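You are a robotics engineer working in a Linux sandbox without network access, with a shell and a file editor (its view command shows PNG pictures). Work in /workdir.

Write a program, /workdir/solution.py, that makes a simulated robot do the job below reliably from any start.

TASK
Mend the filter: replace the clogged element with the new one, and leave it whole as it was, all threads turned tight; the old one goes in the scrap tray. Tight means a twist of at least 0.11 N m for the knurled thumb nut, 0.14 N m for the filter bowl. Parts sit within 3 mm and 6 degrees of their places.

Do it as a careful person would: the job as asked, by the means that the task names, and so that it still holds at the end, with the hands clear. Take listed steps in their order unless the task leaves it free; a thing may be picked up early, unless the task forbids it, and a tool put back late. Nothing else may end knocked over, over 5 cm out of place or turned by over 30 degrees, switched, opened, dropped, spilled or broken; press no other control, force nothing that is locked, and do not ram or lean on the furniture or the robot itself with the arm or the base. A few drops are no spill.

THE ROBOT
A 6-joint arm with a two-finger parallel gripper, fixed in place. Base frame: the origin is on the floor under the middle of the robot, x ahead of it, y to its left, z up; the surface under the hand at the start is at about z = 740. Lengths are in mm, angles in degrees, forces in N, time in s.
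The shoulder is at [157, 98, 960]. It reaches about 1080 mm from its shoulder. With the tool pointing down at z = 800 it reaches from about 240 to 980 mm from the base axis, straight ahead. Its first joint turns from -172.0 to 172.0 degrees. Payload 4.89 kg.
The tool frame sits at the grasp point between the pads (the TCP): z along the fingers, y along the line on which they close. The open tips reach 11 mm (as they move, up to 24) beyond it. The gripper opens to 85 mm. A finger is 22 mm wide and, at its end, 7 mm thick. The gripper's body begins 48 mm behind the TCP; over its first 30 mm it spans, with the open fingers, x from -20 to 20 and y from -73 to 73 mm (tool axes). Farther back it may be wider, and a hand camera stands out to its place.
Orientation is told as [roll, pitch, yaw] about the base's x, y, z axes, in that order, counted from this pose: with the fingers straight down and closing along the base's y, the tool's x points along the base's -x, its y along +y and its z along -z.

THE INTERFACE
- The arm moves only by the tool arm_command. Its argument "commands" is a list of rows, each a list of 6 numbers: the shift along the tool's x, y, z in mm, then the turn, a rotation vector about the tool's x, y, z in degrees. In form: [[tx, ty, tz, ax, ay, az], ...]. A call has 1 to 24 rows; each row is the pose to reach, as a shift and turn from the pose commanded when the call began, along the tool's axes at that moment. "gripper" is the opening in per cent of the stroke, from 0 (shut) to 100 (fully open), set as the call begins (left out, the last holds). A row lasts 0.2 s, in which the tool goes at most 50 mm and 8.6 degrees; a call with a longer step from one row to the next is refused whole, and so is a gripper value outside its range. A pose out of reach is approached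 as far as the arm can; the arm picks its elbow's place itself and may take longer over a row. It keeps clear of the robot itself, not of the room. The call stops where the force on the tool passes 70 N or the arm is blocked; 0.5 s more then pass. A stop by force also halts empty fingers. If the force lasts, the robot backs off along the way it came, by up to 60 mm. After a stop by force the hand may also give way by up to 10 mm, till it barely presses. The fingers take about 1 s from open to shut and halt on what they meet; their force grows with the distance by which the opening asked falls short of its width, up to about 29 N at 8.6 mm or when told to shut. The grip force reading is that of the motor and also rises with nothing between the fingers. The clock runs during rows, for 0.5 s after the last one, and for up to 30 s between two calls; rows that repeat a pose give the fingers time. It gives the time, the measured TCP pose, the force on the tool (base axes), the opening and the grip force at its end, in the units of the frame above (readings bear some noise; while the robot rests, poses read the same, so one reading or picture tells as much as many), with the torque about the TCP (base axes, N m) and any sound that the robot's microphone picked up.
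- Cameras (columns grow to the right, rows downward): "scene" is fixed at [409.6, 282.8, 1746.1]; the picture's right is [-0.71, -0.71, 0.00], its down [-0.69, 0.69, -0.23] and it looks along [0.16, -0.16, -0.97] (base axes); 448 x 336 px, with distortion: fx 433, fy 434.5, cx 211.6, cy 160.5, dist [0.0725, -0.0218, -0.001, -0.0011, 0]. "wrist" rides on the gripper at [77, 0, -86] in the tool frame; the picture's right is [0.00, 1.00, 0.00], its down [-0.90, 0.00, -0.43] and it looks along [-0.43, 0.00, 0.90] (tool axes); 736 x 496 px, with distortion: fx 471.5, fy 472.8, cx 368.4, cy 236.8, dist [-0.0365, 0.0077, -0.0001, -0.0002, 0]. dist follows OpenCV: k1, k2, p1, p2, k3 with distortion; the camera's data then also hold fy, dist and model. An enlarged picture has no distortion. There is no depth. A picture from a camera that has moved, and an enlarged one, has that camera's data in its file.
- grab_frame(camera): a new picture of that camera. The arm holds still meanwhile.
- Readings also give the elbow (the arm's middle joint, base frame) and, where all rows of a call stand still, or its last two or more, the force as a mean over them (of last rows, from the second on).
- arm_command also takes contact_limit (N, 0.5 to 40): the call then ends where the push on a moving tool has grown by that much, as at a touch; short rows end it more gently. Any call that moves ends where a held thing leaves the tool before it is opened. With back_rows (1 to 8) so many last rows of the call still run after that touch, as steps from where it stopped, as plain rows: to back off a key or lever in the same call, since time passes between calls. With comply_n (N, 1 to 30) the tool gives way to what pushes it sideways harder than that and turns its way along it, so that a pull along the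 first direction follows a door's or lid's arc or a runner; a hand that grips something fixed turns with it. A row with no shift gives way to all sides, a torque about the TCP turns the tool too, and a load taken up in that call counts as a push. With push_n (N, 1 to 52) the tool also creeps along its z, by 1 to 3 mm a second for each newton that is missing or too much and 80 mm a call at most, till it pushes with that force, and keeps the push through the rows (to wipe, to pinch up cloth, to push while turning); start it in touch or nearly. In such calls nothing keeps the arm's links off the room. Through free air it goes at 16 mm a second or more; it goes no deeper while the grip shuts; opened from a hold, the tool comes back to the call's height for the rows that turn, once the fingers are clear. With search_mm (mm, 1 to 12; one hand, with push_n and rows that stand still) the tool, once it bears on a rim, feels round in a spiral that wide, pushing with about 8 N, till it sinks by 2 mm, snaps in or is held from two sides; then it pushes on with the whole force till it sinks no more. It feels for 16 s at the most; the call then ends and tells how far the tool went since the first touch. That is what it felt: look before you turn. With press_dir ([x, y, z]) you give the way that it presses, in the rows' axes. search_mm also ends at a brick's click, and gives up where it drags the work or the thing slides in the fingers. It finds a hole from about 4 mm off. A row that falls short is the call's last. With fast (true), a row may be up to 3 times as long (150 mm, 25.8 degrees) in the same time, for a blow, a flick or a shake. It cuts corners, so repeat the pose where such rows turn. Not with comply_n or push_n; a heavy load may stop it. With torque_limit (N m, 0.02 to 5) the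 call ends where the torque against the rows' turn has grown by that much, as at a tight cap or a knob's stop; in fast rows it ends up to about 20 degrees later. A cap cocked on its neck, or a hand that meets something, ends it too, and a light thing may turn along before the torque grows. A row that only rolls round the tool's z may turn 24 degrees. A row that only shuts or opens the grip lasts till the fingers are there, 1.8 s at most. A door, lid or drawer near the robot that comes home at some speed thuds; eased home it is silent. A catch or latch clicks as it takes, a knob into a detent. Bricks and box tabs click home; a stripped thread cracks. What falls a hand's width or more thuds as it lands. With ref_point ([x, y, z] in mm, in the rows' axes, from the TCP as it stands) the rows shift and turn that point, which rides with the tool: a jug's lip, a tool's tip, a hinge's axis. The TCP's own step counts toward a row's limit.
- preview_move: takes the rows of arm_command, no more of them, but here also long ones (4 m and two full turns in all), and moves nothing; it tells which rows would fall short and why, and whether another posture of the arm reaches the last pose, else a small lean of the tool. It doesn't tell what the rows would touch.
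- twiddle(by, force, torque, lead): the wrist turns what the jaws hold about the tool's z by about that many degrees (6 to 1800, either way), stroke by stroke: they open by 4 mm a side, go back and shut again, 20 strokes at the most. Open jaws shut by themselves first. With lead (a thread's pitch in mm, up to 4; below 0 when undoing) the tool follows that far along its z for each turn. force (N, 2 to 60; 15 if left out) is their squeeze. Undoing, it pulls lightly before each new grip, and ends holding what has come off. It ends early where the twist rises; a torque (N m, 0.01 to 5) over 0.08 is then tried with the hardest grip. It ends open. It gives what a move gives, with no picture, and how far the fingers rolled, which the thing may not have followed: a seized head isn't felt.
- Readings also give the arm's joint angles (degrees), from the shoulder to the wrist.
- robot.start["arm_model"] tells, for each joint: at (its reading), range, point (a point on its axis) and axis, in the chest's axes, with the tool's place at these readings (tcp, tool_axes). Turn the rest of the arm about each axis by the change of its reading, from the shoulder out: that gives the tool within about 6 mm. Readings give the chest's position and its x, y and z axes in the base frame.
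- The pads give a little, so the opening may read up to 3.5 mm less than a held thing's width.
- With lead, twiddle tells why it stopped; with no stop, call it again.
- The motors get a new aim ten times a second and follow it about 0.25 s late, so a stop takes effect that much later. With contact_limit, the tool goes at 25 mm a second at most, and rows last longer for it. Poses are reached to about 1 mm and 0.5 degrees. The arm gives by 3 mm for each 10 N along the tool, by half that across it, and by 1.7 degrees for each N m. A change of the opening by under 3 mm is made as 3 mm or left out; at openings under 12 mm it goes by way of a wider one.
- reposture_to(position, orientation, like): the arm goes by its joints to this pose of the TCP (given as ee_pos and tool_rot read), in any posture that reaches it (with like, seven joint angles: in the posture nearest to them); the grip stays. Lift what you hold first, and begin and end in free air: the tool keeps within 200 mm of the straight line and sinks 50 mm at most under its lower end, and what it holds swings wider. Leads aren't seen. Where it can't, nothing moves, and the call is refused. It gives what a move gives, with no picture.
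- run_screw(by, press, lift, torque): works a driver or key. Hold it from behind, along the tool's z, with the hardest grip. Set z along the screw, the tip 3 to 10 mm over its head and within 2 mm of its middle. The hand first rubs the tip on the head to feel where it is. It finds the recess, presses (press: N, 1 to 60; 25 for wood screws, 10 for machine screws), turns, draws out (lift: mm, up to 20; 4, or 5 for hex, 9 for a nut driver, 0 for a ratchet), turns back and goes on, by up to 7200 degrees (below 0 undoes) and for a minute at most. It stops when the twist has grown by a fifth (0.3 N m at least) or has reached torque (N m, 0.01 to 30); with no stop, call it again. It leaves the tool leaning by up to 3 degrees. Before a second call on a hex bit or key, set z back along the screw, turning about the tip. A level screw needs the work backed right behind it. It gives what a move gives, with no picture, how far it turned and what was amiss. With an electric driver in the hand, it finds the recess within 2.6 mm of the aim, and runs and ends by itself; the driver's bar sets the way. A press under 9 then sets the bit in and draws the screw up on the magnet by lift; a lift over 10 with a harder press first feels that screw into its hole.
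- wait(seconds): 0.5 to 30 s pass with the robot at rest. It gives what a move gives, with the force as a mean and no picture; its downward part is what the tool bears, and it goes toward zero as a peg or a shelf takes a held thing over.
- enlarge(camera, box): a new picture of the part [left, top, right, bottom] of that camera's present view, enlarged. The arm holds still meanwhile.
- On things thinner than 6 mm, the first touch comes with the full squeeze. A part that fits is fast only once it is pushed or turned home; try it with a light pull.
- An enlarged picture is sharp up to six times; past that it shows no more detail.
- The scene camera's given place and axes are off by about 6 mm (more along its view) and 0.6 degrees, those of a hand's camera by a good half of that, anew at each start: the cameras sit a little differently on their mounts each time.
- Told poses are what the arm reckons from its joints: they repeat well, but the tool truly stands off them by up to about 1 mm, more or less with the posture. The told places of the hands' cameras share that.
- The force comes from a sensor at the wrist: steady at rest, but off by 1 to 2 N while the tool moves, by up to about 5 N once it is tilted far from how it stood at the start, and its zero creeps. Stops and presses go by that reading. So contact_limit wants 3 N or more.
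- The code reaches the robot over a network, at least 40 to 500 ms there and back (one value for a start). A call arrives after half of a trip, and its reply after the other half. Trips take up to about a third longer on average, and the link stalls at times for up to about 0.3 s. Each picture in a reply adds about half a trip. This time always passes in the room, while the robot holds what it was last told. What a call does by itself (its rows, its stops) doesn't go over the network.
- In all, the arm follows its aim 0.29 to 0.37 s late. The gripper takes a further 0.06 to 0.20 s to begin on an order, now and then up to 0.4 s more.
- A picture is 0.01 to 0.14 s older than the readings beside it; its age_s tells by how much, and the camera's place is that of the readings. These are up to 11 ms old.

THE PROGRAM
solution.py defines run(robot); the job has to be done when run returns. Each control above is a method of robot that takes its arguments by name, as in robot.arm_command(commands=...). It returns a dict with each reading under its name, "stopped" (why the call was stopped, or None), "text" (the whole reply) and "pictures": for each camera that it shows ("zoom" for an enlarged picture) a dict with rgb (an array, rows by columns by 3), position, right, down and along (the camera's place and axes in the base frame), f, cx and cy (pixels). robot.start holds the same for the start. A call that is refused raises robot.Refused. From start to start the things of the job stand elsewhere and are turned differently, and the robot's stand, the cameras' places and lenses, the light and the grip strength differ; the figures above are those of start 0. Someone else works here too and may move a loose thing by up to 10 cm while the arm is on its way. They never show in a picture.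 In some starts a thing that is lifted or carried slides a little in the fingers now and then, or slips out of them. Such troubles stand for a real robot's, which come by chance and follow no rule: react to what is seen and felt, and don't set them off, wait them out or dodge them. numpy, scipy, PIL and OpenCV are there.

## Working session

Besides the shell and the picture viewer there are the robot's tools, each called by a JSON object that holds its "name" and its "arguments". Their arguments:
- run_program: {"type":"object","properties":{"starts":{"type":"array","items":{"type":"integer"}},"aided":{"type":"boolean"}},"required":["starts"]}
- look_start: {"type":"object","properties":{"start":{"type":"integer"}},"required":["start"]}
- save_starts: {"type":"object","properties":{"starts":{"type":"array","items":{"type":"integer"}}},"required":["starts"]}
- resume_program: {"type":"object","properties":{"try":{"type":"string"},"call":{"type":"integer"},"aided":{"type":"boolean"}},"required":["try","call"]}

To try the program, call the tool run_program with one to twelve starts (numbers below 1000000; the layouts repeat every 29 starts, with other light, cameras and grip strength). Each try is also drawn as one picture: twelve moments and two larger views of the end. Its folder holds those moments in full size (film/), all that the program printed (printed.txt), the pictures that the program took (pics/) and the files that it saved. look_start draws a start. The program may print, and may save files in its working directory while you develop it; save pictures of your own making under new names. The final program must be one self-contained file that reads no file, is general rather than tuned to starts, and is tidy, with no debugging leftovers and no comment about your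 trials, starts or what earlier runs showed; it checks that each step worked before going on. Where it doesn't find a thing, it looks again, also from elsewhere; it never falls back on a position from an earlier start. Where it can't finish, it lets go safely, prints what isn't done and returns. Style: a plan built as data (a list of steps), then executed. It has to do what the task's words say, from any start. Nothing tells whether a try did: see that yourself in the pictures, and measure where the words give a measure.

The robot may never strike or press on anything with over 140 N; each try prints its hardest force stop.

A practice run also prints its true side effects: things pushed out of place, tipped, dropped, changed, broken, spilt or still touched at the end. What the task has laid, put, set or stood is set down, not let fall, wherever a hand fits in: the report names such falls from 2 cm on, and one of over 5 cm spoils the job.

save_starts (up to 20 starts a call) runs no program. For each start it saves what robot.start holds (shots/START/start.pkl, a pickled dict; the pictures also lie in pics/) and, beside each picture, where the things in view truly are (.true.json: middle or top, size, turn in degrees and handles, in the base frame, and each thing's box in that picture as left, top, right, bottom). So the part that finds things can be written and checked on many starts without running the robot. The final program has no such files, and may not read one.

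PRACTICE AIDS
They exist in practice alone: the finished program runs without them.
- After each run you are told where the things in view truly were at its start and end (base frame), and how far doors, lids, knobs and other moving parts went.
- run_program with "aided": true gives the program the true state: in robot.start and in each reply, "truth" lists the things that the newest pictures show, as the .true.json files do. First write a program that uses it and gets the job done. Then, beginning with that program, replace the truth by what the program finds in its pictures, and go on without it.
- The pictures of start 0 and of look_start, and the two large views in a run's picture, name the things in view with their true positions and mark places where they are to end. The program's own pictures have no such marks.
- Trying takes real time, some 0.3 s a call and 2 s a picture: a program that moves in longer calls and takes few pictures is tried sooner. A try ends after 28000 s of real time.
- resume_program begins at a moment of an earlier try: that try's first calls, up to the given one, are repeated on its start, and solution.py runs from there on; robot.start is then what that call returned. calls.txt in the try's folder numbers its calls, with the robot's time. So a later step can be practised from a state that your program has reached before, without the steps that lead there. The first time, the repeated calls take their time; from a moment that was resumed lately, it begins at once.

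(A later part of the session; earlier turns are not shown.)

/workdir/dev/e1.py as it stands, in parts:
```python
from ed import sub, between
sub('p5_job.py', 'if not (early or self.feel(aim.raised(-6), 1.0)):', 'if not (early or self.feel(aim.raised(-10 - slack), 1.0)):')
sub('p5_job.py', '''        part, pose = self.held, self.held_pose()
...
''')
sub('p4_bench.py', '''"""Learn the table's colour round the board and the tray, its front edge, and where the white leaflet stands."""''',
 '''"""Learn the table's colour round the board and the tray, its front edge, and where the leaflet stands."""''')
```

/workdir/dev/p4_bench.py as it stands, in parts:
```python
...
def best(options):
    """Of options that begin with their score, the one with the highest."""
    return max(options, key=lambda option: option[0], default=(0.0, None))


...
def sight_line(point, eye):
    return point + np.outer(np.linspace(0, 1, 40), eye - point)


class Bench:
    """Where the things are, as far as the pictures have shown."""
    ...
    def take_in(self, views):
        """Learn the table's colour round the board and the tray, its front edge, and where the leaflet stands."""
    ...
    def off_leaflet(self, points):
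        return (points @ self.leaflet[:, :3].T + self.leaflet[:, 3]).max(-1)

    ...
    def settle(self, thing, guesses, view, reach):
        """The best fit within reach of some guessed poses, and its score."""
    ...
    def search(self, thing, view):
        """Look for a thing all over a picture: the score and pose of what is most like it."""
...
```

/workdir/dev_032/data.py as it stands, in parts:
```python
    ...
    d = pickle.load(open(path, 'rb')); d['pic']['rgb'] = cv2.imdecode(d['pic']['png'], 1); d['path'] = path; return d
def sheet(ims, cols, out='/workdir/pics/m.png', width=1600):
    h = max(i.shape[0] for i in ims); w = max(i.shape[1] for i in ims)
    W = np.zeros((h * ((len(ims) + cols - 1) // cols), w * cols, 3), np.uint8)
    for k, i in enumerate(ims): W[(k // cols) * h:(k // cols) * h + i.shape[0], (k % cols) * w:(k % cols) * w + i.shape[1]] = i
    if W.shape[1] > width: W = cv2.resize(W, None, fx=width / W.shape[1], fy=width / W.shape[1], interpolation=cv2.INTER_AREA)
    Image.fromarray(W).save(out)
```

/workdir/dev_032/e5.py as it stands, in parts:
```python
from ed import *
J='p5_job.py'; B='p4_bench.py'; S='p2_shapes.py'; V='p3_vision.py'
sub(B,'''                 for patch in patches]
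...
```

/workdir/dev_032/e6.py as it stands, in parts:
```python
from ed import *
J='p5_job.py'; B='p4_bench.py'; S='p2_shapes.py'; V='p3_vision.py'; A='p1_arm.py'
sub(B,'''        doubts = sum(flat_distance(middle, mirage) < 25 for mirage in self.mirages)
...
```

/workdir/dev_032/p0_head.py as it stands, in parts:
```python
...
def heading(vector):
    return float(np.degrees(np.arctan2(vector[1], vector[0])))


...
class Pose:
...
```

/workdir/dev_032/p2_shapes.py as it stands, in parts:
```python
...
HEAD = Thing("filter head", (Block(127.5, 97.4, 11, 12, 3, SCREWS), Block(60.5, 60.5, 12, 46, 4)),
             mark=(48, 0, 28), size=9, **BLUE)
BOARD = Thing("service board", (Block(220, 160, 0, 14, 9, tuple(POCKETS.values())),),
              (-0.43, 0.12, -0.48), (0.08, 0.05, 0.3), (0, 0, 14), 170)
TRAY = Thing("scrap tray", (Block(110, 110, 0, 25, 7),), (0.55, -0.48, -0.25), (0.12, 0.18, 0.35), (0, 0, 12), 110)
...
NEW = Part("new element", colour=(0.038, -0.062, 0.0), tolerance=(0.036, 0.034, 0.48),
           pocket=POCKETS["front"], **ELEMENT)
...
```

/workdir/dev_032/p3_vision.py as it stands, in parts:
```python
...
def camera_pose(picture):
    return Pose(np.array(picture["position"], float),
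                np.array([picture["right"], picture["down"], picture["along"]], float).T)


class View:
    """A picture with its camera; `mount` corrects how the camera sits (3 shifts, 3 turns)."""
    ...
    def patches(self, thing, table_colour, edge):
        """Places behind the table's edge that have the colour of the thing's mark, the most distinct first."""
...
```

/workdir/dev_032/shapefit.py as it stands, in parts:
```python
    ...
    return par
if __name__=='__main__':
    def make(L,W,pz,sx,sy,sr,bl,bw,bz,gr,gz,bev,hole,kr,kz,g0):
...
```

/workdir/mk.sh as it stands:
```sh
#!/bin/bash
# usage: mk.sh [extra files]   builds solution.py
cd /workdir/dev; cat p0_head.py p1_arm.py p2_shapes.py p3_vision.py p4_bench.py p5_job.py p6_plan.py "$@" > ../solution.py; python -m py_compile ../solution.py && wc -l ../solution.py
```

{"name": "resume_program", "arguments": {"try": "032_start158", "call": 335, "aided": true}}

```text
start 158: the program ran to its end; ended at 949 s after 101 calls; force stops 0; side effects: none; picture: runs/033_start158/film.png
truly, at the start (base frame, mm): filter head middle [760.0, 70.0, 796.0], turned -156.0 degrees; new element middle [769.0, 242.0, 754.0], turned 59.0 degrees; baffle disc middle [760.0, 70.0, 839.0], turned -156.0 degrees; filter bowl middle [760.0, 70.0, 833.0], turned -156.0 degrees; bowl guard middle [760.0, 70.0, 828.0], turned -156.0 degrees; clogged element middle [760.0, 70.0, 815.0], turned -156.0 degrees; scrap tray top [667.0, -82.0, 744.0], turned -101.0 degrees
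truly, at the end (base frame, mm): filter head middle [760.0, 69.0, 796.0], turned -156.0 degrees; new element middle [760.0, 69.0, 815.0], turned 173.0 degrees; knurled thumb nut middle [760.0, 69.0, 851.0], turned -46.0 degrees; filter bowl middle [760.0, 69.0, 833.0], turned 12.0 degrees; bowl guard middle [760.0, 69.0, 828.0], turned -157.0 degrees; clogged element middle [666.0, -83.0, 763.0], turned -156.0 degrees; scrap tray top [667.0, -82.0, 744.0], turned -101.0 degrees; scrap tray middle [667.0, -82.0, 752.0], turned -101.0 degrees
```

```bash
cd /workdir; grep -n "=====\|^ *!" runs/033_start158/log.txt; cat runs/033_start158/printed.txt | tail -5; ./mk.sh; awk 'length>120{print FILENAME": "FNR": "length}' solution.py; python - <<'EOF'
import ast,re
src=open('/workdir/solution.py').read()
t=ast.parse(src)
names=set()
for n in ast.walk(t):
    if isinstance(n,(ast.FunctionDef,ast.ClassDef)): names.add(n.name)
for n in t.body:
    if isinstance(n,ast.Assign):
        for x in n.targets:
            for y in ast.walk(x):
                if isinstance(y,ast.Name): names.add(y.id)
for nm in sorted(names):
    c=len(re.findall(r'\b'+re.escape(nm)+r'\b',src))
    if c<2: print('unused',nm)
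print([w for w in ('truth','open(','pickle','debug','TODO','start 0','aided') if w in src])
EOF
python -m pyflakes solution.py 2>&1 | head; grep -n "#" solution.py | cut -c1-150
```

```text
6: ===== screw the bowl tight at call 335 cpu 1 mount [-0.52  0.55 -5.64 -0.35 -0.07 -0.01]
137: ===== push the guard home at call 402 cpu 4 mount [-0.52  0.55 -5.64 -0.35 -0.07 -0.01]
201: ===== take the hand away at call 435 cpu 6 mount [-0.52  0.55 -5.64 -0.35 -0.07 -0.01]
1596 ../solution.py
unused __call__
unused __matmul__
unused run
[]
python3.13: No module named pyflakes
29:# ---------------------------------------------------------------- geometry
103:# ---------------------------------------------------------------- the arm
106:GIVE = np.array([0.15, 0.15, 0.3])          # mm per newton, tool axes
108:EMPTY_STEP, CARRYING_STEP = 40.0, 15.0      # mm a row
109:WRIST_END = 160.0                           # how far the last joint is rolled either way
111:WRIST_LINKS = (133.5, 100.0, 242.0)         # from the forearm to the TCP: sideways, onward, along the tool
112:ARM_REACH = 811.0                           # upper arm and forearm, nearly stretched
290:# ---------------------------------------------------------------- the things
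402:    seat: float = 0.0           # height of its foot over the table when it is fitted
403:    hold: float = 0.0           # height of the TCP over its foot when it is held
404:    pocket: tuple = ()          # its place on the board
405:    two_ended: bool = True      # either end may be the foot
406:    lead: float = 0.0           # its thread's pitch
407:    catch: float = 0.0          # how far above the seat its thread or snap begins to bear
408:    tight: float = 0.0          # the least twist that counts as tight, N m
476:BOWL_RING = circle(24.2, 3.7)                       # the black ring round the clear bowl's mouth
478:LEAFLET_SIDE = ((0, 0), (195, 0), (96, 266))        # the corners of its stand: how far back, how high
493:# ---------------------------------------------------------------- seeing
689:# ---------------------------------------------------------------- the bench
691:STILL = 0.3         # the least score at which a thing counts as being where it was
692:SEEN = 0.42         # the least score at which it counts as found elsewhere
693:SURE = 0.6          # the score above which nothing better is sought
749:        self.mirages = []       # places where a lost part seemed to be, but was not
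905:# ---------------------------------------------------------------- the work
907:CRUISE = TABLE + 177            # with the TCP at this height the empty hand passes over everything
908:LOW = TABLE + 36                # a part is carried no lower than this
909:MOST_LEAN = 60.0                # how far the tool may lean to stand a part up
910:BERTH = 26.0                    # how wide a berth a carried part gives to other things
911:AMPLE = 10.0                    # room beyond this does not count in choosing a pose
925:        self.held = None        # the part in the fingers,
926:        self.grasp = None       # its pose in the tool frame,
927:        self.spun = 0.0         # and its heading less the tool's
928:        self.plain = True       # whether the last look has shown plainly how it is held
929:        self.offers = 0         # how often it has been offered to the filter as it is held
930:        self.balked = []        # the poses in which the fingers have failed to get hold of a loose part
932:    # -- getting about and looking
1060:    # -- holding
1277:    # -- the filter
1441:    # -- the steps
1547:# ---------------------------------------------------------------- the plan
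```

{"name": "run_program", "arguments": {"starts": [162,163,164,165,166,167,168,169,170,171,172,173], "aided": false}}

```text
start 162: the program ran to its end; ended at 680 s after 331 calls; force stops 0; side effects: none; picture: runs/034_start162/film.png
truly, at the start (base frame, mm): filter head middle [653.0, 126.0, 796.0], turned -83.0 degrees; new element middle [529.0, 338.0, 754.0], turned 73.0 degrees; filter bowl middle [653.0, 126.0, 833.0], turned -83.0 degrees; bowl guard middle [653.0, 126.0, 828.0], turned -83.0 degrees; scrap tray top [707.0, -77.0, 744.0], turned -102.0 degrees; filter service board middle [662.0, 375.0, 747.0], turned -107.0 degrees
truly, at the end (base frame, mm): filter head middle [652.0, 126.0, 796.0], turned -84.0 degrees; knurled thumb nut middle [652.0, 126.0, 851.0], turned -15.0 degrees; filter bowl middle [652.0, 126.0, 833.0], turned 163.0 degrees; bowl guard middle [652.0, 126.0, 828.0], turned -84.0 degrees; clogged element middle [707.0, -78.0, 763.0], turned -83.0 degrees; scrap tray top [707.0, -77.0, 744.0], turned -102.0 degrees; scrap tray middle [707.0, -77.0, 752.0], turned -102.0 degrees
The filter is mended.

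start 163: the program ran to its end; ended at 713 s after 331 calls; force stops 0; side effects: none; picture: runs/034_start163/film.png
truly, at the start (base frame, mm): filter head middle [656.0, 169.0, 796.0], turned -117.0 degrees; new element middle [635.0, 319.0, 773.0], turned -62.0 degrees; filter bowl middle [656.0, 169.0, 833.0], turned -117.0 degrees; bowl guard middle [656.0, 169.0, 828.0], turned -117.0 degrees; clogged element middle [656.0, 169.0, 815.0], turned -117.0 degrees; scrap tray top [584.0, -52.0, 744.0], turned -103.0 degrees; scrap tray middle [584.0, -52.0, 752.0], turned -103.0 degrees
truly, at the end (base frame, mm): filter head middle [656.0, 169.0, 796.0], turned -117.0 degrees; new element middle [656.0, 169.0, 815.0], turned -2.0 degrees; knurled thumb nut middle [656.0, 169.0, 851.0], turned -48.0 degrees; filter bowl middle [656.0, 169.0, 833.0], turned 130.0 degrees; bowl guard middle [656.0, 169.0, 828.0], turned -116.0 degrees; clogged element middle [583.0, -52.0, 763.0], turned -117.0 degrees; scrap tray top [584.0, -52.0, 744.0], turned -103.0 degrees; scrap tray middle [584.0, -52.0, 752.0], turned -103.0 degrees; air filter leaflet middle [890.0, 157.0, 873.0], turned -87.0 degrees
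The filter is mended.

start 164: the program ran to its end; ended at 753 s after 333 calls; force stops 0; side effects: none; picture: runs/034_start164/film.png
truly, at the start (base frame, mm): filter head middle [829.0, 191.0, 796.0], turned -114.0 degrees; new element middle [787.0, 349.0, 773.0], turned -112.0 degrees; filter bowl middle [829.0, 191.0, 833.0], turned -114.0 degrees; bowl guard middle [829.0, 191.0, 828.0], turned -114.0 degrees; clogged element middle [829.0, 191.0, 815.0], turned -114.0 degrees; scrap tray top [773.0, 21.0, 744.0], turned -66.0 degrees; scrap tray middle [773.0, 21.0, 752.0], turned -66.0 degrees
truly, at the end (base frame, mm): filter head middle [828.0, 191.0, 796.0], turned -114.0 degrees; new element middle [828.0, 191.0, 815.0], turned -61.0 degrees; baffle disc middle [829.0, 192.0, 839.0], turned -114.0 degrees; filter bowl middle [828.0, 191.0, 833.0], turned 132.0 degrees; bowl guard middle [828.0, 191.0, 828.0], turned -114.0 degrees; clogged element middle [773.0, 21.0, 763.0], turned -113.0 degrees; scrap tray top [773.0, 21.0, 744.0], turned -66.0 degrees; scrap tray middle [773.0, 21.0, 752.0], turned -66.0 degrees
The filter is mended.

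start 165: the program ran to its end; ended at 758 s after 350 calls; force stops 0; side effects: none; picture: runs/034_start165/film.png
truly, at the start (base frame, mm): filter head middle [611.0, 185.0, 796.0], turned -63.0 degrees; new element middle [673.0, 457.0, 773.0], turned -114.0 degrees; knurled thumb nut middle [611.0, 185.0, 851.0], turned -63.0 degrees; filter bowl middle [611.0, 185.0, 833.0], turned -63.0 degrees; bowl guard middle [611.0, 185.0, 828.0], turned -63.0 degrees; clogged element middle [611.0, 185.0, 815.0], turned -63.0 degrees; scrap tray top [687.0, 19.0, 744.0], turned -95.0 degrees; scrap tray middle [687.0, 19.0, 752.0], turned -95.0 degrees; filter service board middle [670.0, 476.0, 747.0], turned -84.0 degrees
truly, at the end (base frame, mm): filter head middle [611.0, 185.0, 796.0], turned -63.0 degrees; new element middle [611.0, 185.0, 815.0], turned -64.0 degrees; knurled thumb nut middle [611.0, 185.0, 851.0], turned 9.0 degrees; filter bowl middle [611.0, 185.0, 833.0], turned -179.0 degrees; bowl guard middle [611.0, 185.0, 828.0], turned -128.0 degrees; clogged element middle [687.0, 20.0, 763.0], turned -64.0 degrees; scrap tray top [687.0, 19.0, 744.0], turned -95.0 degrees; scrap tray middle [687.0, 19.0, 752.0], turned -95.0 degrees
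push the guard home: it slipped out of the fingers
The filter is mended.

start 166: the program ran to its end; ended at 737 s after 334 calls; force stops 0; side effects: none; picture: runs/034_start166/film.png
truly, at the start (base frame, mm): filter head middle [689.0, 236.0, 796.0], turned -87.0 degrees; new element middle [627.0, 518.0, 754.0], turned 64.0 degrees; filter bowl middle [689.0, 236.0, 833.0], turned -87.0 degrees; bowl guard middle [689.0, 236.0, 828.0], turned -87.0 degrees; scrap tray top [697.0, 69.0, 744.0], turned -82.0 degrees; scrap tray middle [697.0, 69.0, 752.0], turned -82.0 degrees
truly, at the end (base frame, mm): filter head middle [689.0, 236.0, 796.0], turned -87.0 degrees; new element middle [690.0, 236.0, 815.0], turned 121.0 degrees; filter bowl middle [689.0, 236.0, 833.0], turned 162.0 degrees; bowl guard middle [689.0, 236.0, 828.0], turned -88.0 degrees; clogged element middle [697.0, 69.0, 763.0], turned -84.0 degrees; scrap tray top [697.0, 69.0, 744.0], turned -82.0 degrees; scrap tray middle [697.0, 69.0, 752.0], turned -82.0 degrees
The filter is mended.

start 167: the program ran to its end; ended at 688 s after 336 calls; force stops 0; side effects: none; picture: runs/034_start167/film.png
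truly, at the start (base frame, mm): filter head middle [699.0, 305.0, 796.0], turned -134.0 degrees; new element middle [666.0, 567.0, 773.0], turned 111.0 degrees; filter bowl middle [699.0, 305.0, 833.0], turned -134.0 degrees; bowl guard middle [699.0, 305.0, 828.0], turned -134.0 degrees; clogged element middle [699.0, 305.0, 815.0], turned -134.0 degrees; scrap tray top [684.0, 139.0, 744.0], turned -107.0 degrees; scrap tray middle [684.0, 139.0, 752.0], turned -107.0 degrees
truly, at the end (base frame, mm): filter head middle [699.0, 305.0, 796.0], turned -134.0 degrees; new element middle [700.0, 305.0, 815.0], turned 151.0 degrees; filter bowl middle [699.0, 305.0, 833.0], turned 111.0 degrees; bowl guard middle [699.0, 305.0, 828.0], turned -130.0 degrees; clogged element middle [689.0, 137.0, 763.0], turned -134.0 degrees; scrap tray top [684.0, 139.0, 744.0], turned -107.0 degrees; scrap tray middle [684.0, 139.0, 752.0], turned -107.0 degrees
The filter is mended.

start 168: the program ran to its end; ended at 658 s after 335 calls; force stops 0; side effects: none; picture: runs/034_start168/film.png
truly, at the start (base frame, mm): filter head middle [694.0, 282.0, 796.0], turned -108.0 degrees; new element middle [663.0, 442.0, 773.0], turned -162.0 degrees; baffle disc middle [694.0, 282.0, 839.0], turned -108.0 degrees; filter bowl middle [694.0, 282.0, 833.0], turned -108.0 degrees; bowl guard middle [694.0, 282.0, 828.0], turned -108.0 degrees; clogged element middle [694.0, 282.0, 815.0], turned -108.0 degrees; scrap tray top [728.0, 99.0, 744.0], turned -82.0 degrees
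truly, at the end (base frame, mm): filter head middle [694.0, 282.0, 796.0], turned -108.0 degrees; new element middle [694.0, 282.0, 815.0], turned 147.0 degrees; filter bowl middle [694.0, 282.0, 833.0], turned 141.0 degrees; bowl guard middle [694.0, 282.0, 828.0], turned -108.0 degrees; clogged element middle [728.0, 99.0, 763.0], turned -108.0 degrees; scrap tray top [728.0, 99.0, 744.0], turned -82.0 degrees; scrap tray middle [728.0, 99.0, 752.0], turned -82.0 degrees
The filter is mended.

start 169: the program ran to its end; ended at 744 s after 328 calls; force stops 0; side effects: none; picture: runs/034_start169/film.png
truly, at the start (base frame, mm): filter head middle [812.0, 264.0, 796.0], turned -106.0 degrees; new element middle [646.0, 403.0, 754.0], turned 87.0 degrees; filter bowl middle [812.0, 264.0, 833.0], turned -106.0 degrees; bowl guard middle [812.0, 264.0, 828.0], turned -106.0 degrees; clogged element middle [812.0, 264.0, 815.0], turned -106.0 degrees; scrap tray top [713.0, 100.0, 744.0], turned -91.0 degrees; scrap tray middle [713.0, 100.0, 752.0], turned -91.0 degrees
truly, at the end (base frame, mm): filter head middle [812.0, 264.0, 796.0], turned -106.0 degrees; filter bowl middle [812.0, 264.0, 833.0], turned 139.0 degrees; bowl guard middle [812.0, 264.0, 828.0], turned -110.0 degrees; clogged element middle [710.0, 99.0, 763.0], turned -106.0 degrees; scrap tray top [713.0, 100.0, 744.0], turned -91.0 degrees; scrap tray middle [713.0, 100.0, 752.0], turned -91.0 degrees
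The filter is mended.

start 170: the program ran to its end; ended at 785 s after 334 calls; force stops 0; side effects: none; picture: runs/034_start170/film.png
truly, at the start (base frame, mm): filter head middle [715.0, 136.0, 796.0], turned -117.0 degrees; new element middle [782.0, 388.0, 773.0], turned 44.0 degrees; baffle disc middle [715.0, 136.0, 839.0], turned -117.0 degrees; filter bowl middle [715.0, 136.0, 833.0], turned -117.0 degrees; bowl guard middle [715.0, 136.0, 828.0], turned -117.0 degrees; clogged element middle [715.0, 136.0, 815.0], turned -117.0 degrees; scrap tray top [796.0, -26.0, 744.0], turned -80.0 degrees
truly, at the end (base frame, mm): filter head middle [715.0, 136.0, 796.0], turned -117.0 degrees; knurled thumb nut middle [715.0, 136.0, 851.0], turned -43.0 degrees; filter bowl middle [715.0, 136.0, 833.0], turned 132.0 degrees; bowl guard middle [715.0, 136.0, 828.0], turned -116.0 degrees; clogged element middle [796.0, -26.0, 763.0], turned -117.0 degrees; scrap tray top [796.0, -26.0, 744.0], turned -80.0 degrees; scrap tray middle [796.0, -26.0, 752.0], turned -80.0 degrees
The filter is mended.

start 171: the program ran to its end; ended at 730 s after 337 calls; force stops 0; side effects: none; picture: runs/034_start171/film.png
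truly, at the start (base frame, mm): filter head middle [668.0, 283.0, 796.0], turned -63.0 degrees; new element middle [761.0, 517.0, 773.0], turned -156.0 degrees; filter bowl middle [668.0, 283.0, 833.0], turned -63.0 degrees; bowl guard middle [668.0, 283.0, 828.0], turned -63.0 degrees; scrap tray top [746.0, 112.0, 744.0], turned -61.0 degrees; scrap tray middle [746.0, 112.0, 752.0], turned -61.0 degrees
truly, at the end (base frame, mm): filter head middle [668.0, 283.0, 796.0], turned -63.0 degrees; filter bowl middle [668.0, 283.0, 833.0], turned -180.0 degrees; bowl guard middle [668.0, 283.0, 828.0], turned -64.0 degrees; clogged element middle [745.0, 112.0, 763.0], turned -63.0 degrees; scrap tray top [746.0, 113.0, 744.0], turned -61.0 degrees; scrap tray middle [746.0, 113.0, 752.0], turned -61.0 degrees
The filter is mended.

start 172: the program ran to its end; ended at 820 s after 385 calls; force stops 0; side effects: none; picture: runs/034_start172/film.png
truly, at the start (base frame, mm): filter head middle [723.0, 251.0, 796.0], turned -131.0 degrees; new element middle [749.0, 506.0, 773.0], turned -16.0 degrees; baffle disc middle [723.0, 251.0, 839.0], turned -131.0 degrees; filter bowl middle [723.0, 251.0, 833.0], turned -131.0 degrees; bowl guard middle [723.0, 251.0, 828.0], turned -131.0 degrees; clogged element middle [723.0, 251.0, 815.0], turned -131.0 degrees; scrap tray top [690.0, 95.0, 744.0], turned -90.0 degrees; scrap tray middle [690.0, 95.0, 752.0], turned -90.0 degrees
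truly, at the end (base frame, mm): filter head middle [723.0, 251.0, 796.0], turned -131.0 degrees; new element middle [723.0, 250.0, 815.0], turned -57.0 degrees; filter bowl middle [723.0, 251.0, 833.0], turned -165.0 degrees; bowl guard middle [723.0, 251.0, 828.0], turned -127.0 degrees; clogged element middle [690.0, 95.0, 763.0], turned -131.0 degrees; scrap tray top [690.0, 95.0, 744.0], turned -90.0 degrees; scrap tray middle [690.0, 95.0, 752.0], turned -90.0 degrees
unscrew the thumb nut: it slipped out of the fingers
screw the bowl tight: the filter bowl is no longer where it was
The filter is mended.

start 173: the program ran to its end; ended at 2181 s after 1159 calls; force stops 0; side effects: none; picture: runs/034_start173/film.png
truly, at the start (base frame, mm): filter head middle [750.0, 185.0, 796.0], turned -112.0 degrees; new element middle [784.0, 389.0, 773.0], turned 151.0 degrees; filter bowl middle [750.0, 185.0, 833.0], turned -112.0 degrees; bowl guard middle [750.0, 185.0, 828.0], turned -112.0 degrees; clogged element middle [750.0, 185.0, 815.0], turned -112.0 degrees; scrap tray top [758.0, 11.0, 744.0], turned -110.0 degrees; scrap tray middle [758.0, 11.0, 752.0], turned -110.0 degrees
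truly, at the end (base frame, mm): filter head middle [750.0, 185.0, 796.0], turned -112.0 degrees; new element middle [784.0, 389.0, 773.0], turned 151.0 degrees; filter bowl middle [750.0, 185.0, 833.0], turned -112.0 degrees; bowl guard middle [750.0, 185.0, 828.0], turned -112.0 degrees; clogged element middle [750.0, 185.0, 815.0], turned -112.0 degrees; scrap tray top [758.0, 11.0, 744.0], turned -110.0 degrees; scrap tray middle [758.0, 11.0, 752.0], turned -110.0 degrees
stand the new element ready: the new element cannot be got at
stand the new element ready: the new element cannot be kept in sight
stand the new element ready: the new element cannot be kept in sight
stand the new element ready: the new element is nowhere to be seen
stand the new element ready: the new element is no longer where it was
stand the new element ready: the new element cannot be kept in sight
stand the new element ready: the new element is nowhere to be seen
stand the new element ready: the new element is nowhere to be seen
stand the new element ready: the new element is nowhere to be seen
Not done: stand the new element ready; pull off the guard; unscrew the bowl; unscrew the thumb nut; lift off the baffle; put the clogged element in the scrap tray; fit the new element; fit the baffle; screw the thumb nut tight; screw the bowl tight; push the guard home; take the hand away
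```

View /workdir/runs/034_start173/film.png

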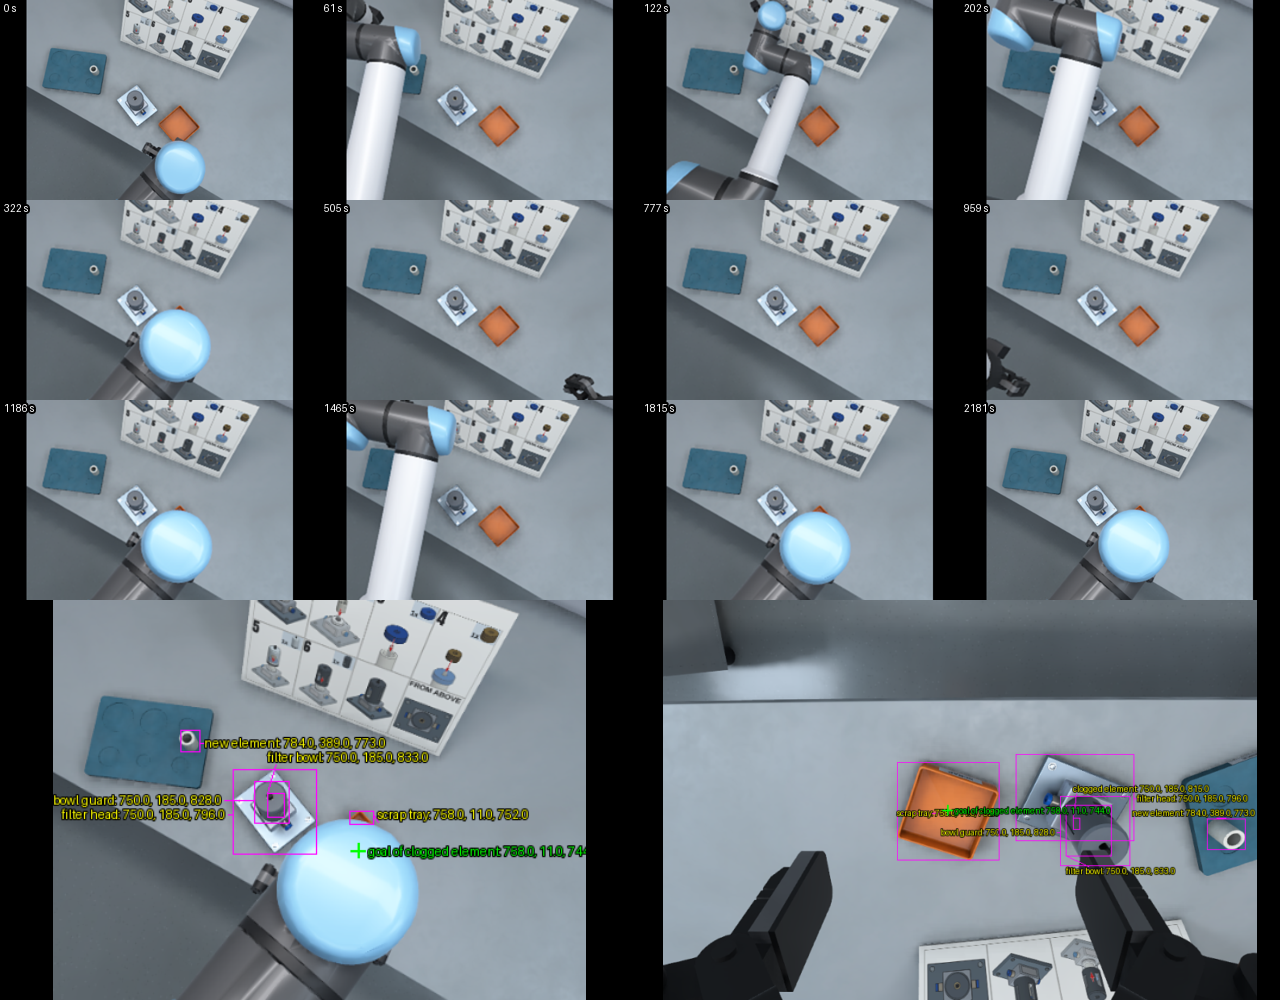

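```bash
cd /workdir; cp solution.py sol_034.py; rm -rf dev_034; cp -r dev dev_034; ls runs/034_start173 runs/034_start173/pics | head -40; ls runs/034_start173/pics | wc -l; cat runs/034_start173/pics/$(ls runs/034_start173/pics | grep json | sed -n 3p); head -30 runs/034_start173/calls.txt
```

```text
runs/034_start173:
calls.txt
film
film.png
pics
printed.txt
solution.py

runs/034_start173/pics:
000_scene.json
000_scene.png
000_wrist.json
000_wrist.png
002_wrist.json
002_wrist.png
004_wrist.json
004_wrist.png
007_wrist.json
007_wrist.png
009_wrist.json
009_wrist.png
012_wrist.json
012_wrist.png
014_wrist.json
014_wrist.png
017_wrist.json
017_wrist.png
020_wrist.json
020_wrist.png
022_wrist.json
022_wrist.png
026_wrist.json
026_wrist.png
028_wrist.json
028_wrist.png
031_wrist.json
031_wrist.png
035_wrist.json
035_wrist.png
037_wrist.json
1078
{"position": [552.1, 29.6, 1219.6], "right": [-0.0017, 1.0, 0.0016], "down": [0.9368, 0.0011, 0.35], "along": [0.35, 0.0021, -0.9368], "f": 471.5, "cx": 368.4, "cy": 236.8, "fy": 472.8, "dist": [-0.0365, 0.0077, -0.0001, -0.0002, 0], "model": "radial", "age_s": 0.045}1 1.7 s arm_command
2 1.8 s grab_frame
3 4.8 s arm_command
4 4.9 s grab_frame
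5 11.0 s arm_command
6 11.1 s grab_frame
7 14.5 s arm_command
8 14.6 s grab_frame
9 16.9 s arm_command
10 17.0 s grab_frame
11 19.9 s arm_command
12 20.0 s grab_frame
13 23.4 s arm_command
14 23.4 s grab_frame
15 28.8 s arm_command
16 28.9 s grab_frame
17 33.5 s arm_command
18 33.5 s grab_frame
19 39.5 s arm_command
20 40.4 s arm_command
21 40.5 s grab_frame
22 44.3 s arm_command
23 44.4 s grab_frame
24 48.2 s arm_command
25 48.2 s grab_frame
26 53.9 s arm_command
27 54.8 s arm_command
28 54.9 s grab_frame
29 58.3 s arm_command
30 58.4 s grab_frame
```

```bash
cd /workdir/dev; cat > t27.py <<'EOF'
import sys, json, numpy as np, cv2
sys.path.insert(0,'/workdir')
exec(''.join(open(f'/workdir/dev/{f}').read() for f in ('p0_head.py','p1_arm.py','p2_shapes.py','p3_vision.py','p4_bench.py','p5_job.py')))
from PIL import Image
def load(run,n):
    d=json.load(open(f'/workdir/runs/{run}/pics/{n:03d}_wrist.json')); d['rgb']=np.array(Image.open(f'/workdir/runs/{run}/pics/{n:03d}_wrist.png').convert('RGB')); return d
def views(run,ns):
    p0=load(run,0); c=camera_pose(p0)
    hfc=Pose(np.array([77,0,-86.]),np.array([[0,1,0],[-0.9026,0,-0.4305],[-0.4305,0,0.9026]]).T).inverse
    return [View(p,np.zeros(6),camera_pose(p)@hfc,85) for p in (load(run,n) for n in ns)]
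def fmt(p): return None if p is None else (np.round(p.origin,1).tolist(), round(p.tilt))
if __name__=='__main__':
    run='034_start173'
    V=views(run,[2,4]); b=Bench()
    b.table_colour=np.median(np.vstack([v.rgb[v.free>0] for v in V]),0); print(b.table_colour)
    for t in (BOARD,TRAY):
        s,p=best(b.search(t,v) for v in V); print(t.name,s,fmt(p)); b.places[t]=p
    b.take_in(V); print(b.table_colour, b.edge.origin, heading(b.edge.axes[:,0])); print(np.round(b.leaflet,2))
    s,p=best(b.search(HEAD,v) for v in V); print('head',s,fmt(p)); b.places[HEAD]=p
    true=Pose(np.array([784,389,754.]))
    for v in V:
        s,p=b.search(NEW,v); print('new',s,fmt(p))
        print(' true score',b.settle(NEW,[true],v,5.0)[0], 'off leaflet', b.off_leaflet(sight_line(true(NEW.middle),v.camera.origin)).min())
        print(np.round(v.patches(NEW,b.table_colour,b.edge)[:10]))
    Image.fromarray(np.hstack([load(run,n)['rgb'] for n in (2,4)])).save('/workdir/pics/m.png')
EOF
python t27.py
```

```text
[252.27975 254.22949 254.37813]
service board 0.8272957828773729 ([748.1, 457.3, 740.0], 0)
scrap tray 0.7384079377881859 ([754.1, 7.1, 740.0], 0)
[254.75192 254.75836 254.7649 ] [612.4188954   0.        740.       ] 0.0
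[[ 0.  0.  0. inf]]
head 0.7845860721509798 ([749.4, 180.9, 740.0], 0)
new 0.44363386735928717 ([1063.6, 71.2, 754.0], 90)
 true score 0.46506929150502724 off leaflet inf
[[1070.   92.  760.]
 [ 642.  382.  760.]
 [1070.  170.  760.]
 [1075.  216.  760.]
 [ 850.  331.  760.]
 [ 989.   79.  760.]
 [ 987.   22.  760.]
 [ 629. -318.  760.]
 [ 852.  439.  760.]
 [ 876.  379.  760.]]
new 0.40747162252576263 ([610.7, 57.8, 754.0], 90)
 true score 0.5280017109402789 off leaflet inf
[[ 820.    2.  760.]
 [1072.  161.  760.]
 [ 629.  469.  760.]
 [ 853.  105.  760.]
 [1072.  363.  760.]
 [ 666.   44.  760.]
 [ 626.  553.  760.]
 [ 631.   52.  760.]
 [ 818.  549.  760.]
 [1072.  238.  760.]]
```

View /workdir/pics/m.png

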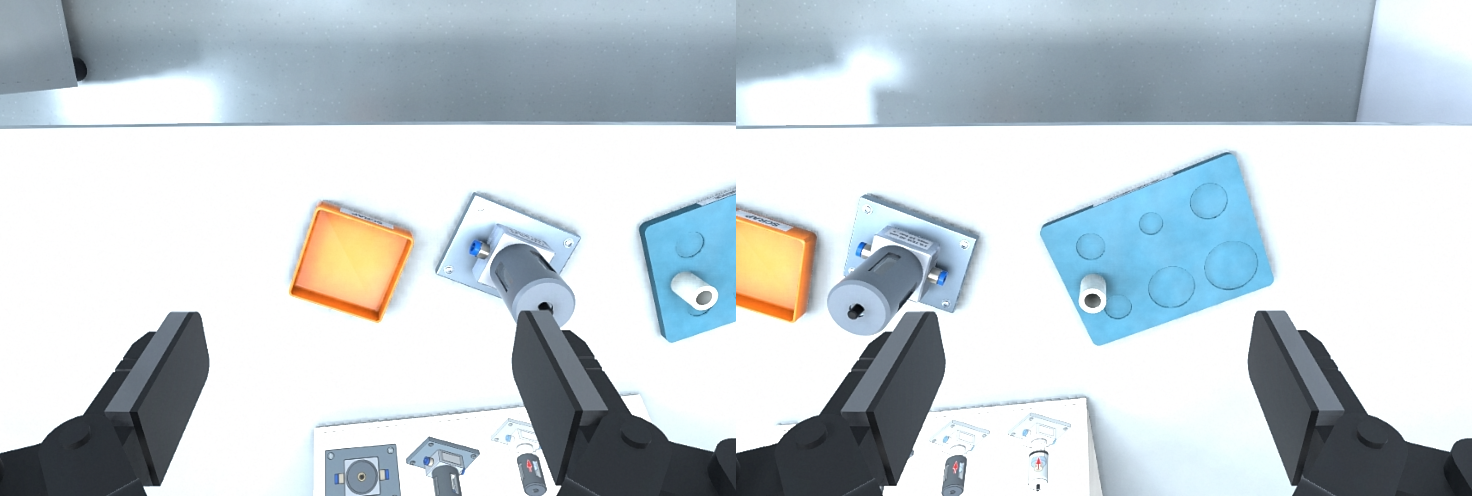

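```bash
cd /workdir; ls shots | wc -l; ls shots | tr '\n' ' '; python - <<'EOF'
import glob, numpy as np, re
from PIL import Image
out={}
for f in sorted(glob.glob('runs/*/pics/000_wrist.png'))+sorted(glob.glob('shots/*/pics/000_wrist.png')):
    m=re.search(r'start(\d+)|shots/(\d+)',f); n=int(m.group(1) or m.group(2))
    if n in out: continue
    im=np.array(Image.open(f).convert('RGB')); sc=f.replace('wrist','scene')
    try: s=np.array(Image.open(sc).convert('RGB')); sm=np.percentile(s.reshape(-1,3),70,axis=0)
    except: sm=None
    out[n]=(np.median(im[230:310].reshape(-1,3),0), (im[150:310].min(-1)>=250).mean(), sm)
print(len(out))
L=sorted(out.items(), key=lambda kv:-kv[1][0].mean())
for n,v in L[:22]: print(n,v[0],round(v[1],2),v[2])
print('...')
for n,v in L[-8:]: print(n,v[0],round(v[1],2),v[2])
print(np.percentile([v[0].mean() for v in out.values()],[0,5,25,50,75,95,100]))
EOF
```

```text
40
0 1 10 11 12 13 14 15 16 17 18 19 2 20 21 22 23 24 25 26 27 28 29 3 30 31 32 33 34 35 36 37 38 39 4 5 6 7 8 9 114
173 [254. 254. 254.] 0.66 [146. 158. 167.]
158 [199. 220. 235.] 0.0 [158. 166. 172.]
15 [188. 211. 229.] 0.0 [162. 182. 202.]
156 [195. 210. 219.] 0.0 [159. 164. 169.]
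120 [197. 202. 207.] 0.0 [173. 181. 186.]
146 [188. 199. 216.] 0.0 [156. 175. 192.]
106 [202. 202. 197.] 0.0 [162. 164. 166.]
107 [188. 201. 209.] 0.0 [136. 146. 153.]
149 [199. 202. 196.] 0.0 [162. 170. 170.]
141 [172. 197. 221.] 0.0 [164. 174. 190.]
24 [179. 198. 208.] 0.0 [159. 179. 190.]
164 [186. 192. 200.] 0.0 [171. 177. 182.]
166 [179. 193. 204.] 0.0 [158. 166. 173.]
31 [178. 196. 200.] 0.0 [162. 175. 179.]
137 [172. 190. 208.] 0.0 [164. 169. 178.]
18 [177. 190. 201.] 0.0 [161. 169. 176.]
127 [171. 192. 202.] 0.0 [177. 187. 184.]
26 [152. 189. 218.] 0.0 [148. 150. 153.]
114 [178. 184. 193.] 0.0 [160. 164. 172.]
150 [164. 183. 201.] 0.0 [133. 152. 174.]
22 [171. 183. 191.] 0.0 [148. 166. 177.]
105 [173. 182. 190.] 0.0 [168. 177. 186.]
...
33 [78. 90. 98.] 0.0 [138. 149. 155.]
7 [82. 89. 94.] 0.0 [158. 172. 189.]
111 [79. 87. 93.] 0.0 [156. 169. 179.]
148 [88. 88. 83.] 0.0 [139. 143. 141.]
126 [82. 87. 89.] 0.0 [133. 146. 153.]
21 [82. 84. 84.] 0.0 [133. 138. 139.]
14 [70. 75. 83.] 0.0 [136. 146. 159.]
170 [55. 61. 63.] 0.0 [134. 142. 142.]
[ 59.66666667  87.63333333 134.08333333 156.         175.41666667
 200.56666667 254.        ]
```

```bash
cd /workdir; python - <<'EOF'
import numpy as np
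from PIL import Image
ims=[np.array(Image.open(f'runs/034_start173/pics/{n:03d}_wrist.png').convert('RGB').resize((490,330))) for n in (0,7,9,12,14,17,20,22,26)]
Image.fromarray(np.vstack([np.hstack(ims[i:i+3]) for i in (0,3,6)])).save('pics/m.png')
EOF
```

```text
(no output)
```

View /workdir/pics/m.png

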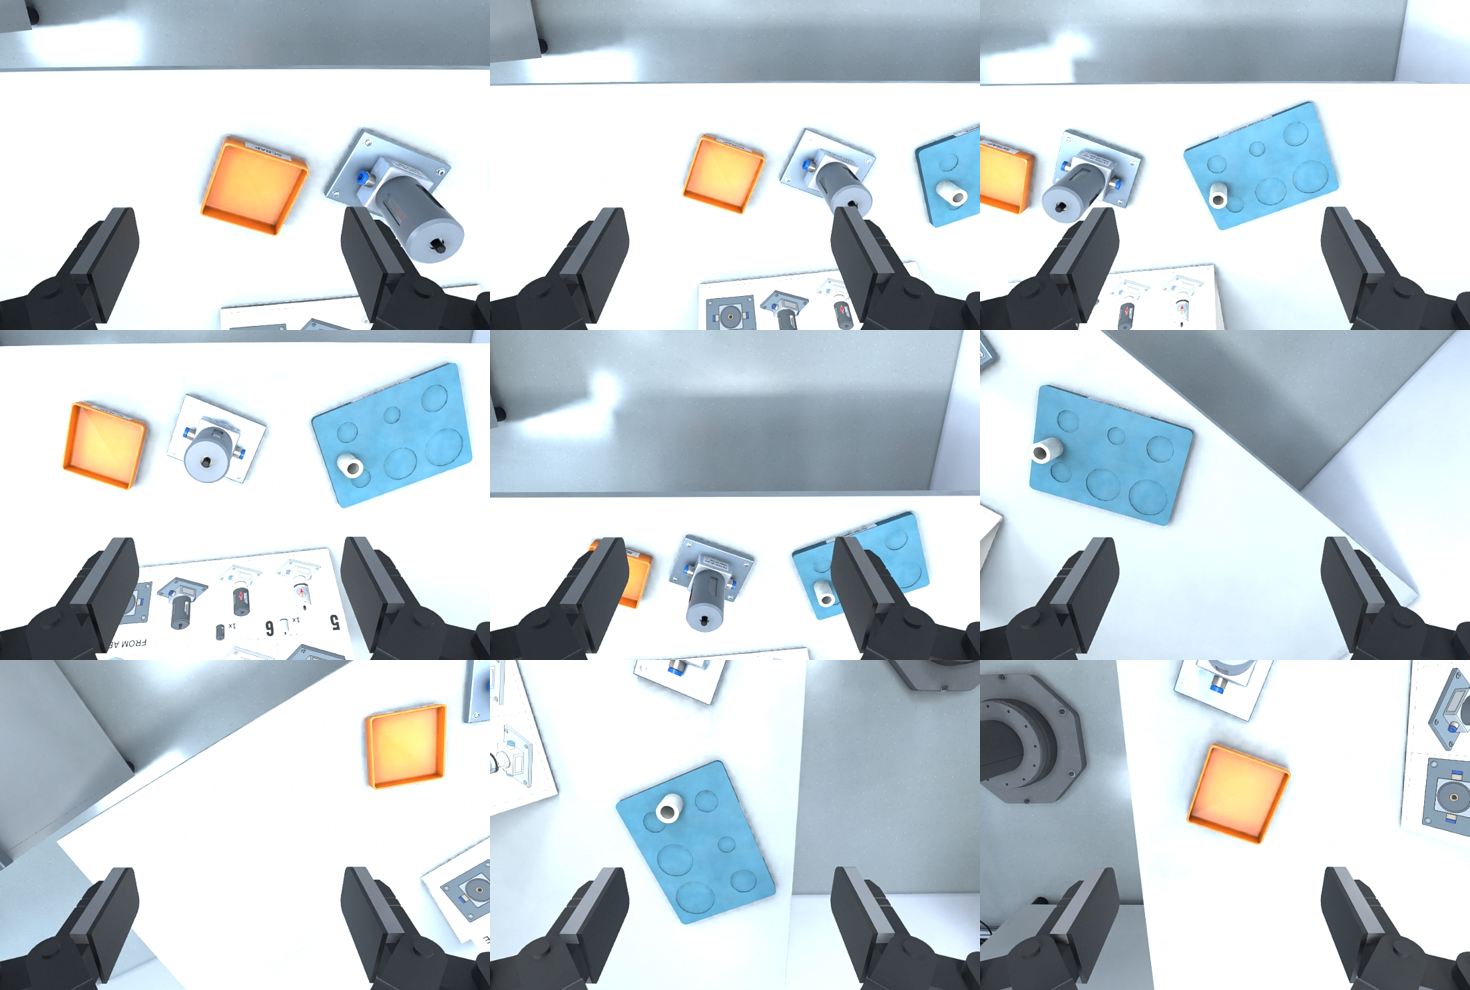

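{"name": "save_starts", "arguments": {"starts": [1000,1001,1002,1003,1004,1005,1006,1007,1008,1009,1010,1011,1012,1013,1014,1015,1016,1017,1018,1019]}}

```text
shots/1000: start.pkl, pics/000_scene.true.json, pics/000_wrist.true.json
shots/1001: start.pkl, pics/000_scene.true.json, pics/000_wrist.true.json
shots/1002: start.pkl, pics/000_scene.true.json, pics/000_wrist.true.json
shots/1003: start.pkl, pics/000_scene.true.json, pics/000_wrist.true.json
shots/1004: start.pkl, pics/000_scene.true.json, pics/000_wrist.true.json
shots/1005: start.pkl, pics/000_scene.true.json, pics/000_wrist.true.json
shots/1006: start.pkl, pics/000_scene.true.json, pics/000_wrist.true.json
shots/1007: start.pkl, pics/000_scene.true.json, pics/000_wrist.true.json
shots/1008: start.pkl, pics/000_scene.true.json, pics/000_wrist.true.json
shots/1009: start.pkl, pics/000_scene.true.json, pics/000_wrist.true.json
shots/1010: start.pkl, pics/000_scene.true.json, pics/000_wrist.true.json
shots/1011: start.pkl, pics/000_scene.true.json, pics/000_wrist.true.json
shots/1012: start.pkl, pics/000_scene.true.json, pics/000_wrist.true.json
shots/1013: start.pkl, pics/000_scene.true.json, pics/000_wrist.true.json
shots/1014: start.pkl, pics/000_scene.true.json, pics/000_wrist.true.json
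shots/1015: start.pkl, pics/000_scene.true.json, pics/000_wrist.true.json
shots/1016: start.pkl, pics/000_scene.true.json, pics/000_wrist.true.json
shots/1017: start.pkl, pics/000_scene.true.json, pics/000_wrist.true.json
shots/1018: start.pkl, pics/000_scene.true.json, pics/000_wrist.true.json
shots/1019: start.pkl, pics/000_scene.true.json, pics/000_wrist.true.json
```

{"name": "save_starts", "arguments": {"starts": [1020,1021,1022,1023,1024,1025,1026,1027,1028,1029,1030,1031,1032,1033,1034,1035,1036,1037,1038,1039]}}

```text
shots/1020: start.pkl, pics/000_scene.true.json, pics/000_wrist.true.json
shots/1021: start.pkl, pics/000_scene.true.json, pics/000_wrist.true.json
shots/1022: start.pkl, pics/000_scene.true.json, pics/000_wrist.true.json
shots/1023: start.pkl, pics/000_scene.true.json, pics/000_wrist.true.json
shots/1024: start.pkl, pics/000_scene.true.json, pics/000_wrist.true.json
shots/1025: start.pkl, pics/000_scene.true.json, pics/000_wrist.true.json
shots/1026: start.pkl, pics/000_scene.true.json, pics/000_wrist.true.json
shots/1027: start.pkl, pics/000_scene.true.json, pics/000_wrist.true.json
shots/1028: start.pkl, pics/000_scene.true.json, pics/000_wrist.true.json
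shots/1029: start.pkl, pics/000_scene.true.json, pics/000_wrist.true.json
shots/1030: start.pkl, pics/000_scene.true.json, pics/000_wrist.true.json
shots/1031: start.pkl, pics/000_scene.true.json, pics/000_wrist.true.json
shots/1032: start.pkl, pics/000_scene.true.json, pics/000_wrist.true.json
shots/1033: start.pkl, pics/000_scene.true.json, pics/000_wrist.true.json
shots/1034: start.pkl, pics/000_scene.true.json, pics/000_wrist.true.json
shots/1035: start.pkl, pics/000_scene.true.json, pics/000_wrist.true.json
shots/1036: start.pkl, pics/000_scene.true.json, pics/000_wrist.true.json
shots/1037: start.pkl, pics/000_scene.true.json, pics/000_wrist.true.json
shots/1038: start.pkl, pics/000_scene.true.json, pics/000_wrist.true.json
shots/1039: start.pkl, pics/000_scene.true.json, pics/000_wrist.true.json
```

{"name": "save_starts", "arguments": {"starts": [1040,1041,1042,1043,1044,1045,1046,1047,1048,1049,1050,1051,1052,1053,1054,1055,1056,1057,1058,1059]}}

```text
shots/1040: start.pkl, pics/000_scene.true.json, pics/000_wrist.true.json
shots/1041: start.pkl, pics/000_scene.true.json, pics/000_wrist.true.json
shots/1042: start.pkl, pics/000_scene.true.json, pics/000_wrist.true.json
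shots/1043: start.pkl, pics/000_scene.true.json, pics/000_wrist.true.json
shots/1044: start.pkl, pics/000_scene.true.json, pics/000_wrist.true.json
shots/1045: start.pkl, pics/000_scene.true.json, pics/000_wrist.true.json
shots/1046: start.pkl, pics/000_scene.true.json, pics/000_wrist.true.json
shots/1047: start.pkl, pics/000_scene.true.json, pics/000_wrist.true.json
shots/1048: start.pkl, pics/000_scene.true.json, pics/000_wrist.true.json
shots/1049: start.pkl, pics/000_scene.true.json, pics/000_wrist.true.json
shots/1050: start.pkl, pics/000_scene.true.json, pics/000_wrist.true.json
shots/1051: start.pkl, pics/000_scene.true.json, pics/000_wrist.true.json
shots/1052: start.pkl, pics/000_scene.true.json, pics/000_wrist.true.json
shots/1053: start.pkl, pics/000_scene.true.json, pics/000_wrist.true.json
shots/1054: start.pkl, pics/000_scene.true.json, pics/000_wrist.true.json
shots/1055: start.pkl, pics/000_scene.true.json, pics/000_wrist.true.json
shots/1056: start.pkl, pics/000_scene.true.json, pics/000_wrist.true.json
shots/1057: start.pkl, pics/000_scene.true.json, pics/000_wrist.true.json
shots/1058: start.pkl, pics/000_scene.true.json, pics/000_wrist.true.json
shots/1059: start.pkl, pics/000_scene.true.json, pics/000_wrist.true.json
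```

{"name": "save_starts", "arguments": {"starts": [1060,1061,1062,1063,1064,1065,1066,1067,1068,1069,1070,1071,1072,1073,1074,1075,1076,1077,1078,1079]}}

```text
shots/1060: start.pkl, pics/000_scene.true.json, pics/000_wrist.true.json
shots/1061: start.pkl, pics/000_scene.true.json, pics/000_wrist.true.json
shots/1062: start.pkl, pics/000_scene.true.json, pics/000_wrist.true.json
shots/1063: start.pkl, pics/000_scene.true.json, pics/000_wrist.true.json
shots/1064: start.pkl, pics/000_scene.true.json, pics/000_wrist.true.json
shots/1065: start.pkl, pics/000_scene.true.json, pics/000_wrist.true.json
shots/1066: start.pkl, pics/000_scene.true.json, pics/000_wrist.true.json
shots/1067: start.pkl, pics/000_scene.true.json, pics/000_wrist.true.json
shots/1068: start.pkl, pics/000_scene.true.json, pics/000_wrist.true.json
shots/1069: start.pkl, pics/000_scene.true.json, pics/000_wrist.true.json
shots/1070: start.pkl, pics/000_scene.true.json, pics/000_wrist.true.json
shots/1071: start.pkl, pics/000_scene.true.json, pics/000_wrist.true.json
shots/1072: start.pkl, pics/000_scene.true.json, pics/000_wrist.true.json
shots/1073: start.pkl, pics/000_scene.true.json, pics/000_wrist.true.json
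shots/1074: start.pkl, pics/000_scene.true.json, pics/000_wrist.true.json
shots/1075: start.pkl, pics/000_scene.true.json, pics/000_wrist.true.json
shots/1076: start.pkl, pics/000_scene.true.json, pics/000_wrist.true.json
shots/1077: start.pkl, pics/000_scene.true.json, pics/000_wrist.true.json
shots/1078: start.pkl, pics/000_scene.true.json, pics/000_wrist.true.json
shots/1079: start.pkl, pics/000_scene.true.json, pics/000_wrist.true.json
```

{"name": "save_starts", "arguments": {"starts": [1080,1081,1082,1083,1084,1085,1086,1087,1088,1089,1090,1091,1092,1093,1094,1095,1096,1097,1098,1099]}}

```text
shots/1080: start.pkl, pics/000_scene.true.json, pics/000_wrist.true.json
shots/1081: start.pkl, pics/000_scene.true.json, pics/000_wrist.true.json
shots/1082: start.pkl, pics/000_scene.true.json, pics/000_wrist.true.json
shots/1083: start.pkl, pics/000_scene.true.json, pics/000_wrist.true.json
shots/1084: start.pkl, pics/000_scene.true.json, pics/000_wrist.true.json
shots/1085: start.pkl, pics/000_scene.true.json, pics/000_wrist.true.json
shots/1086: start.pkl, pics/000_scene.true.json, pics/000_wrist.true.json
shots/1087: start.pkl, pics/000_scene.true.json, pics/000_wrist.true.json
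shots/1088: start.pkl, pics/000_scene.true.json, pics/000_wrist.true.json
shots/1089: start.pkl, pics/000_scene.true.json, pics/000_wrist.true.json
shots/1090: start.pkl, pics/000_scene.true.json, pics/000_wrist.true.json
shots/1091: start.pkl, pics/000_scene.true.json, pics/000_wrist.true.json
shots/1092: start.pkl, pics/000_scene.true.json, pics/000_wrist.true.json
shots/1093: start.pkl, pics/000_scene.true.json, pics/000_wrist.true.json
shots/1094: start.pkl, pics/000_scene.true.json, pics/000_wrist.true.json
shots/1095: start.pkl, pics/000_scene.true.json, pics/000_wrist.true.json
shots/1096: start.pkl, pics/000_scene.true.json, pics/000_wrist.true.json
shots/1097: start.pkl, pics/000_scene.true.json, pics/000_wrist.true.json
shots/1098: start.pkl, pics/000_scene.true.json, pics/000_wrist.true.json
shots/1099: start.pkl, pics/000_scene.true.json, pics/000_wrist.true.json
```

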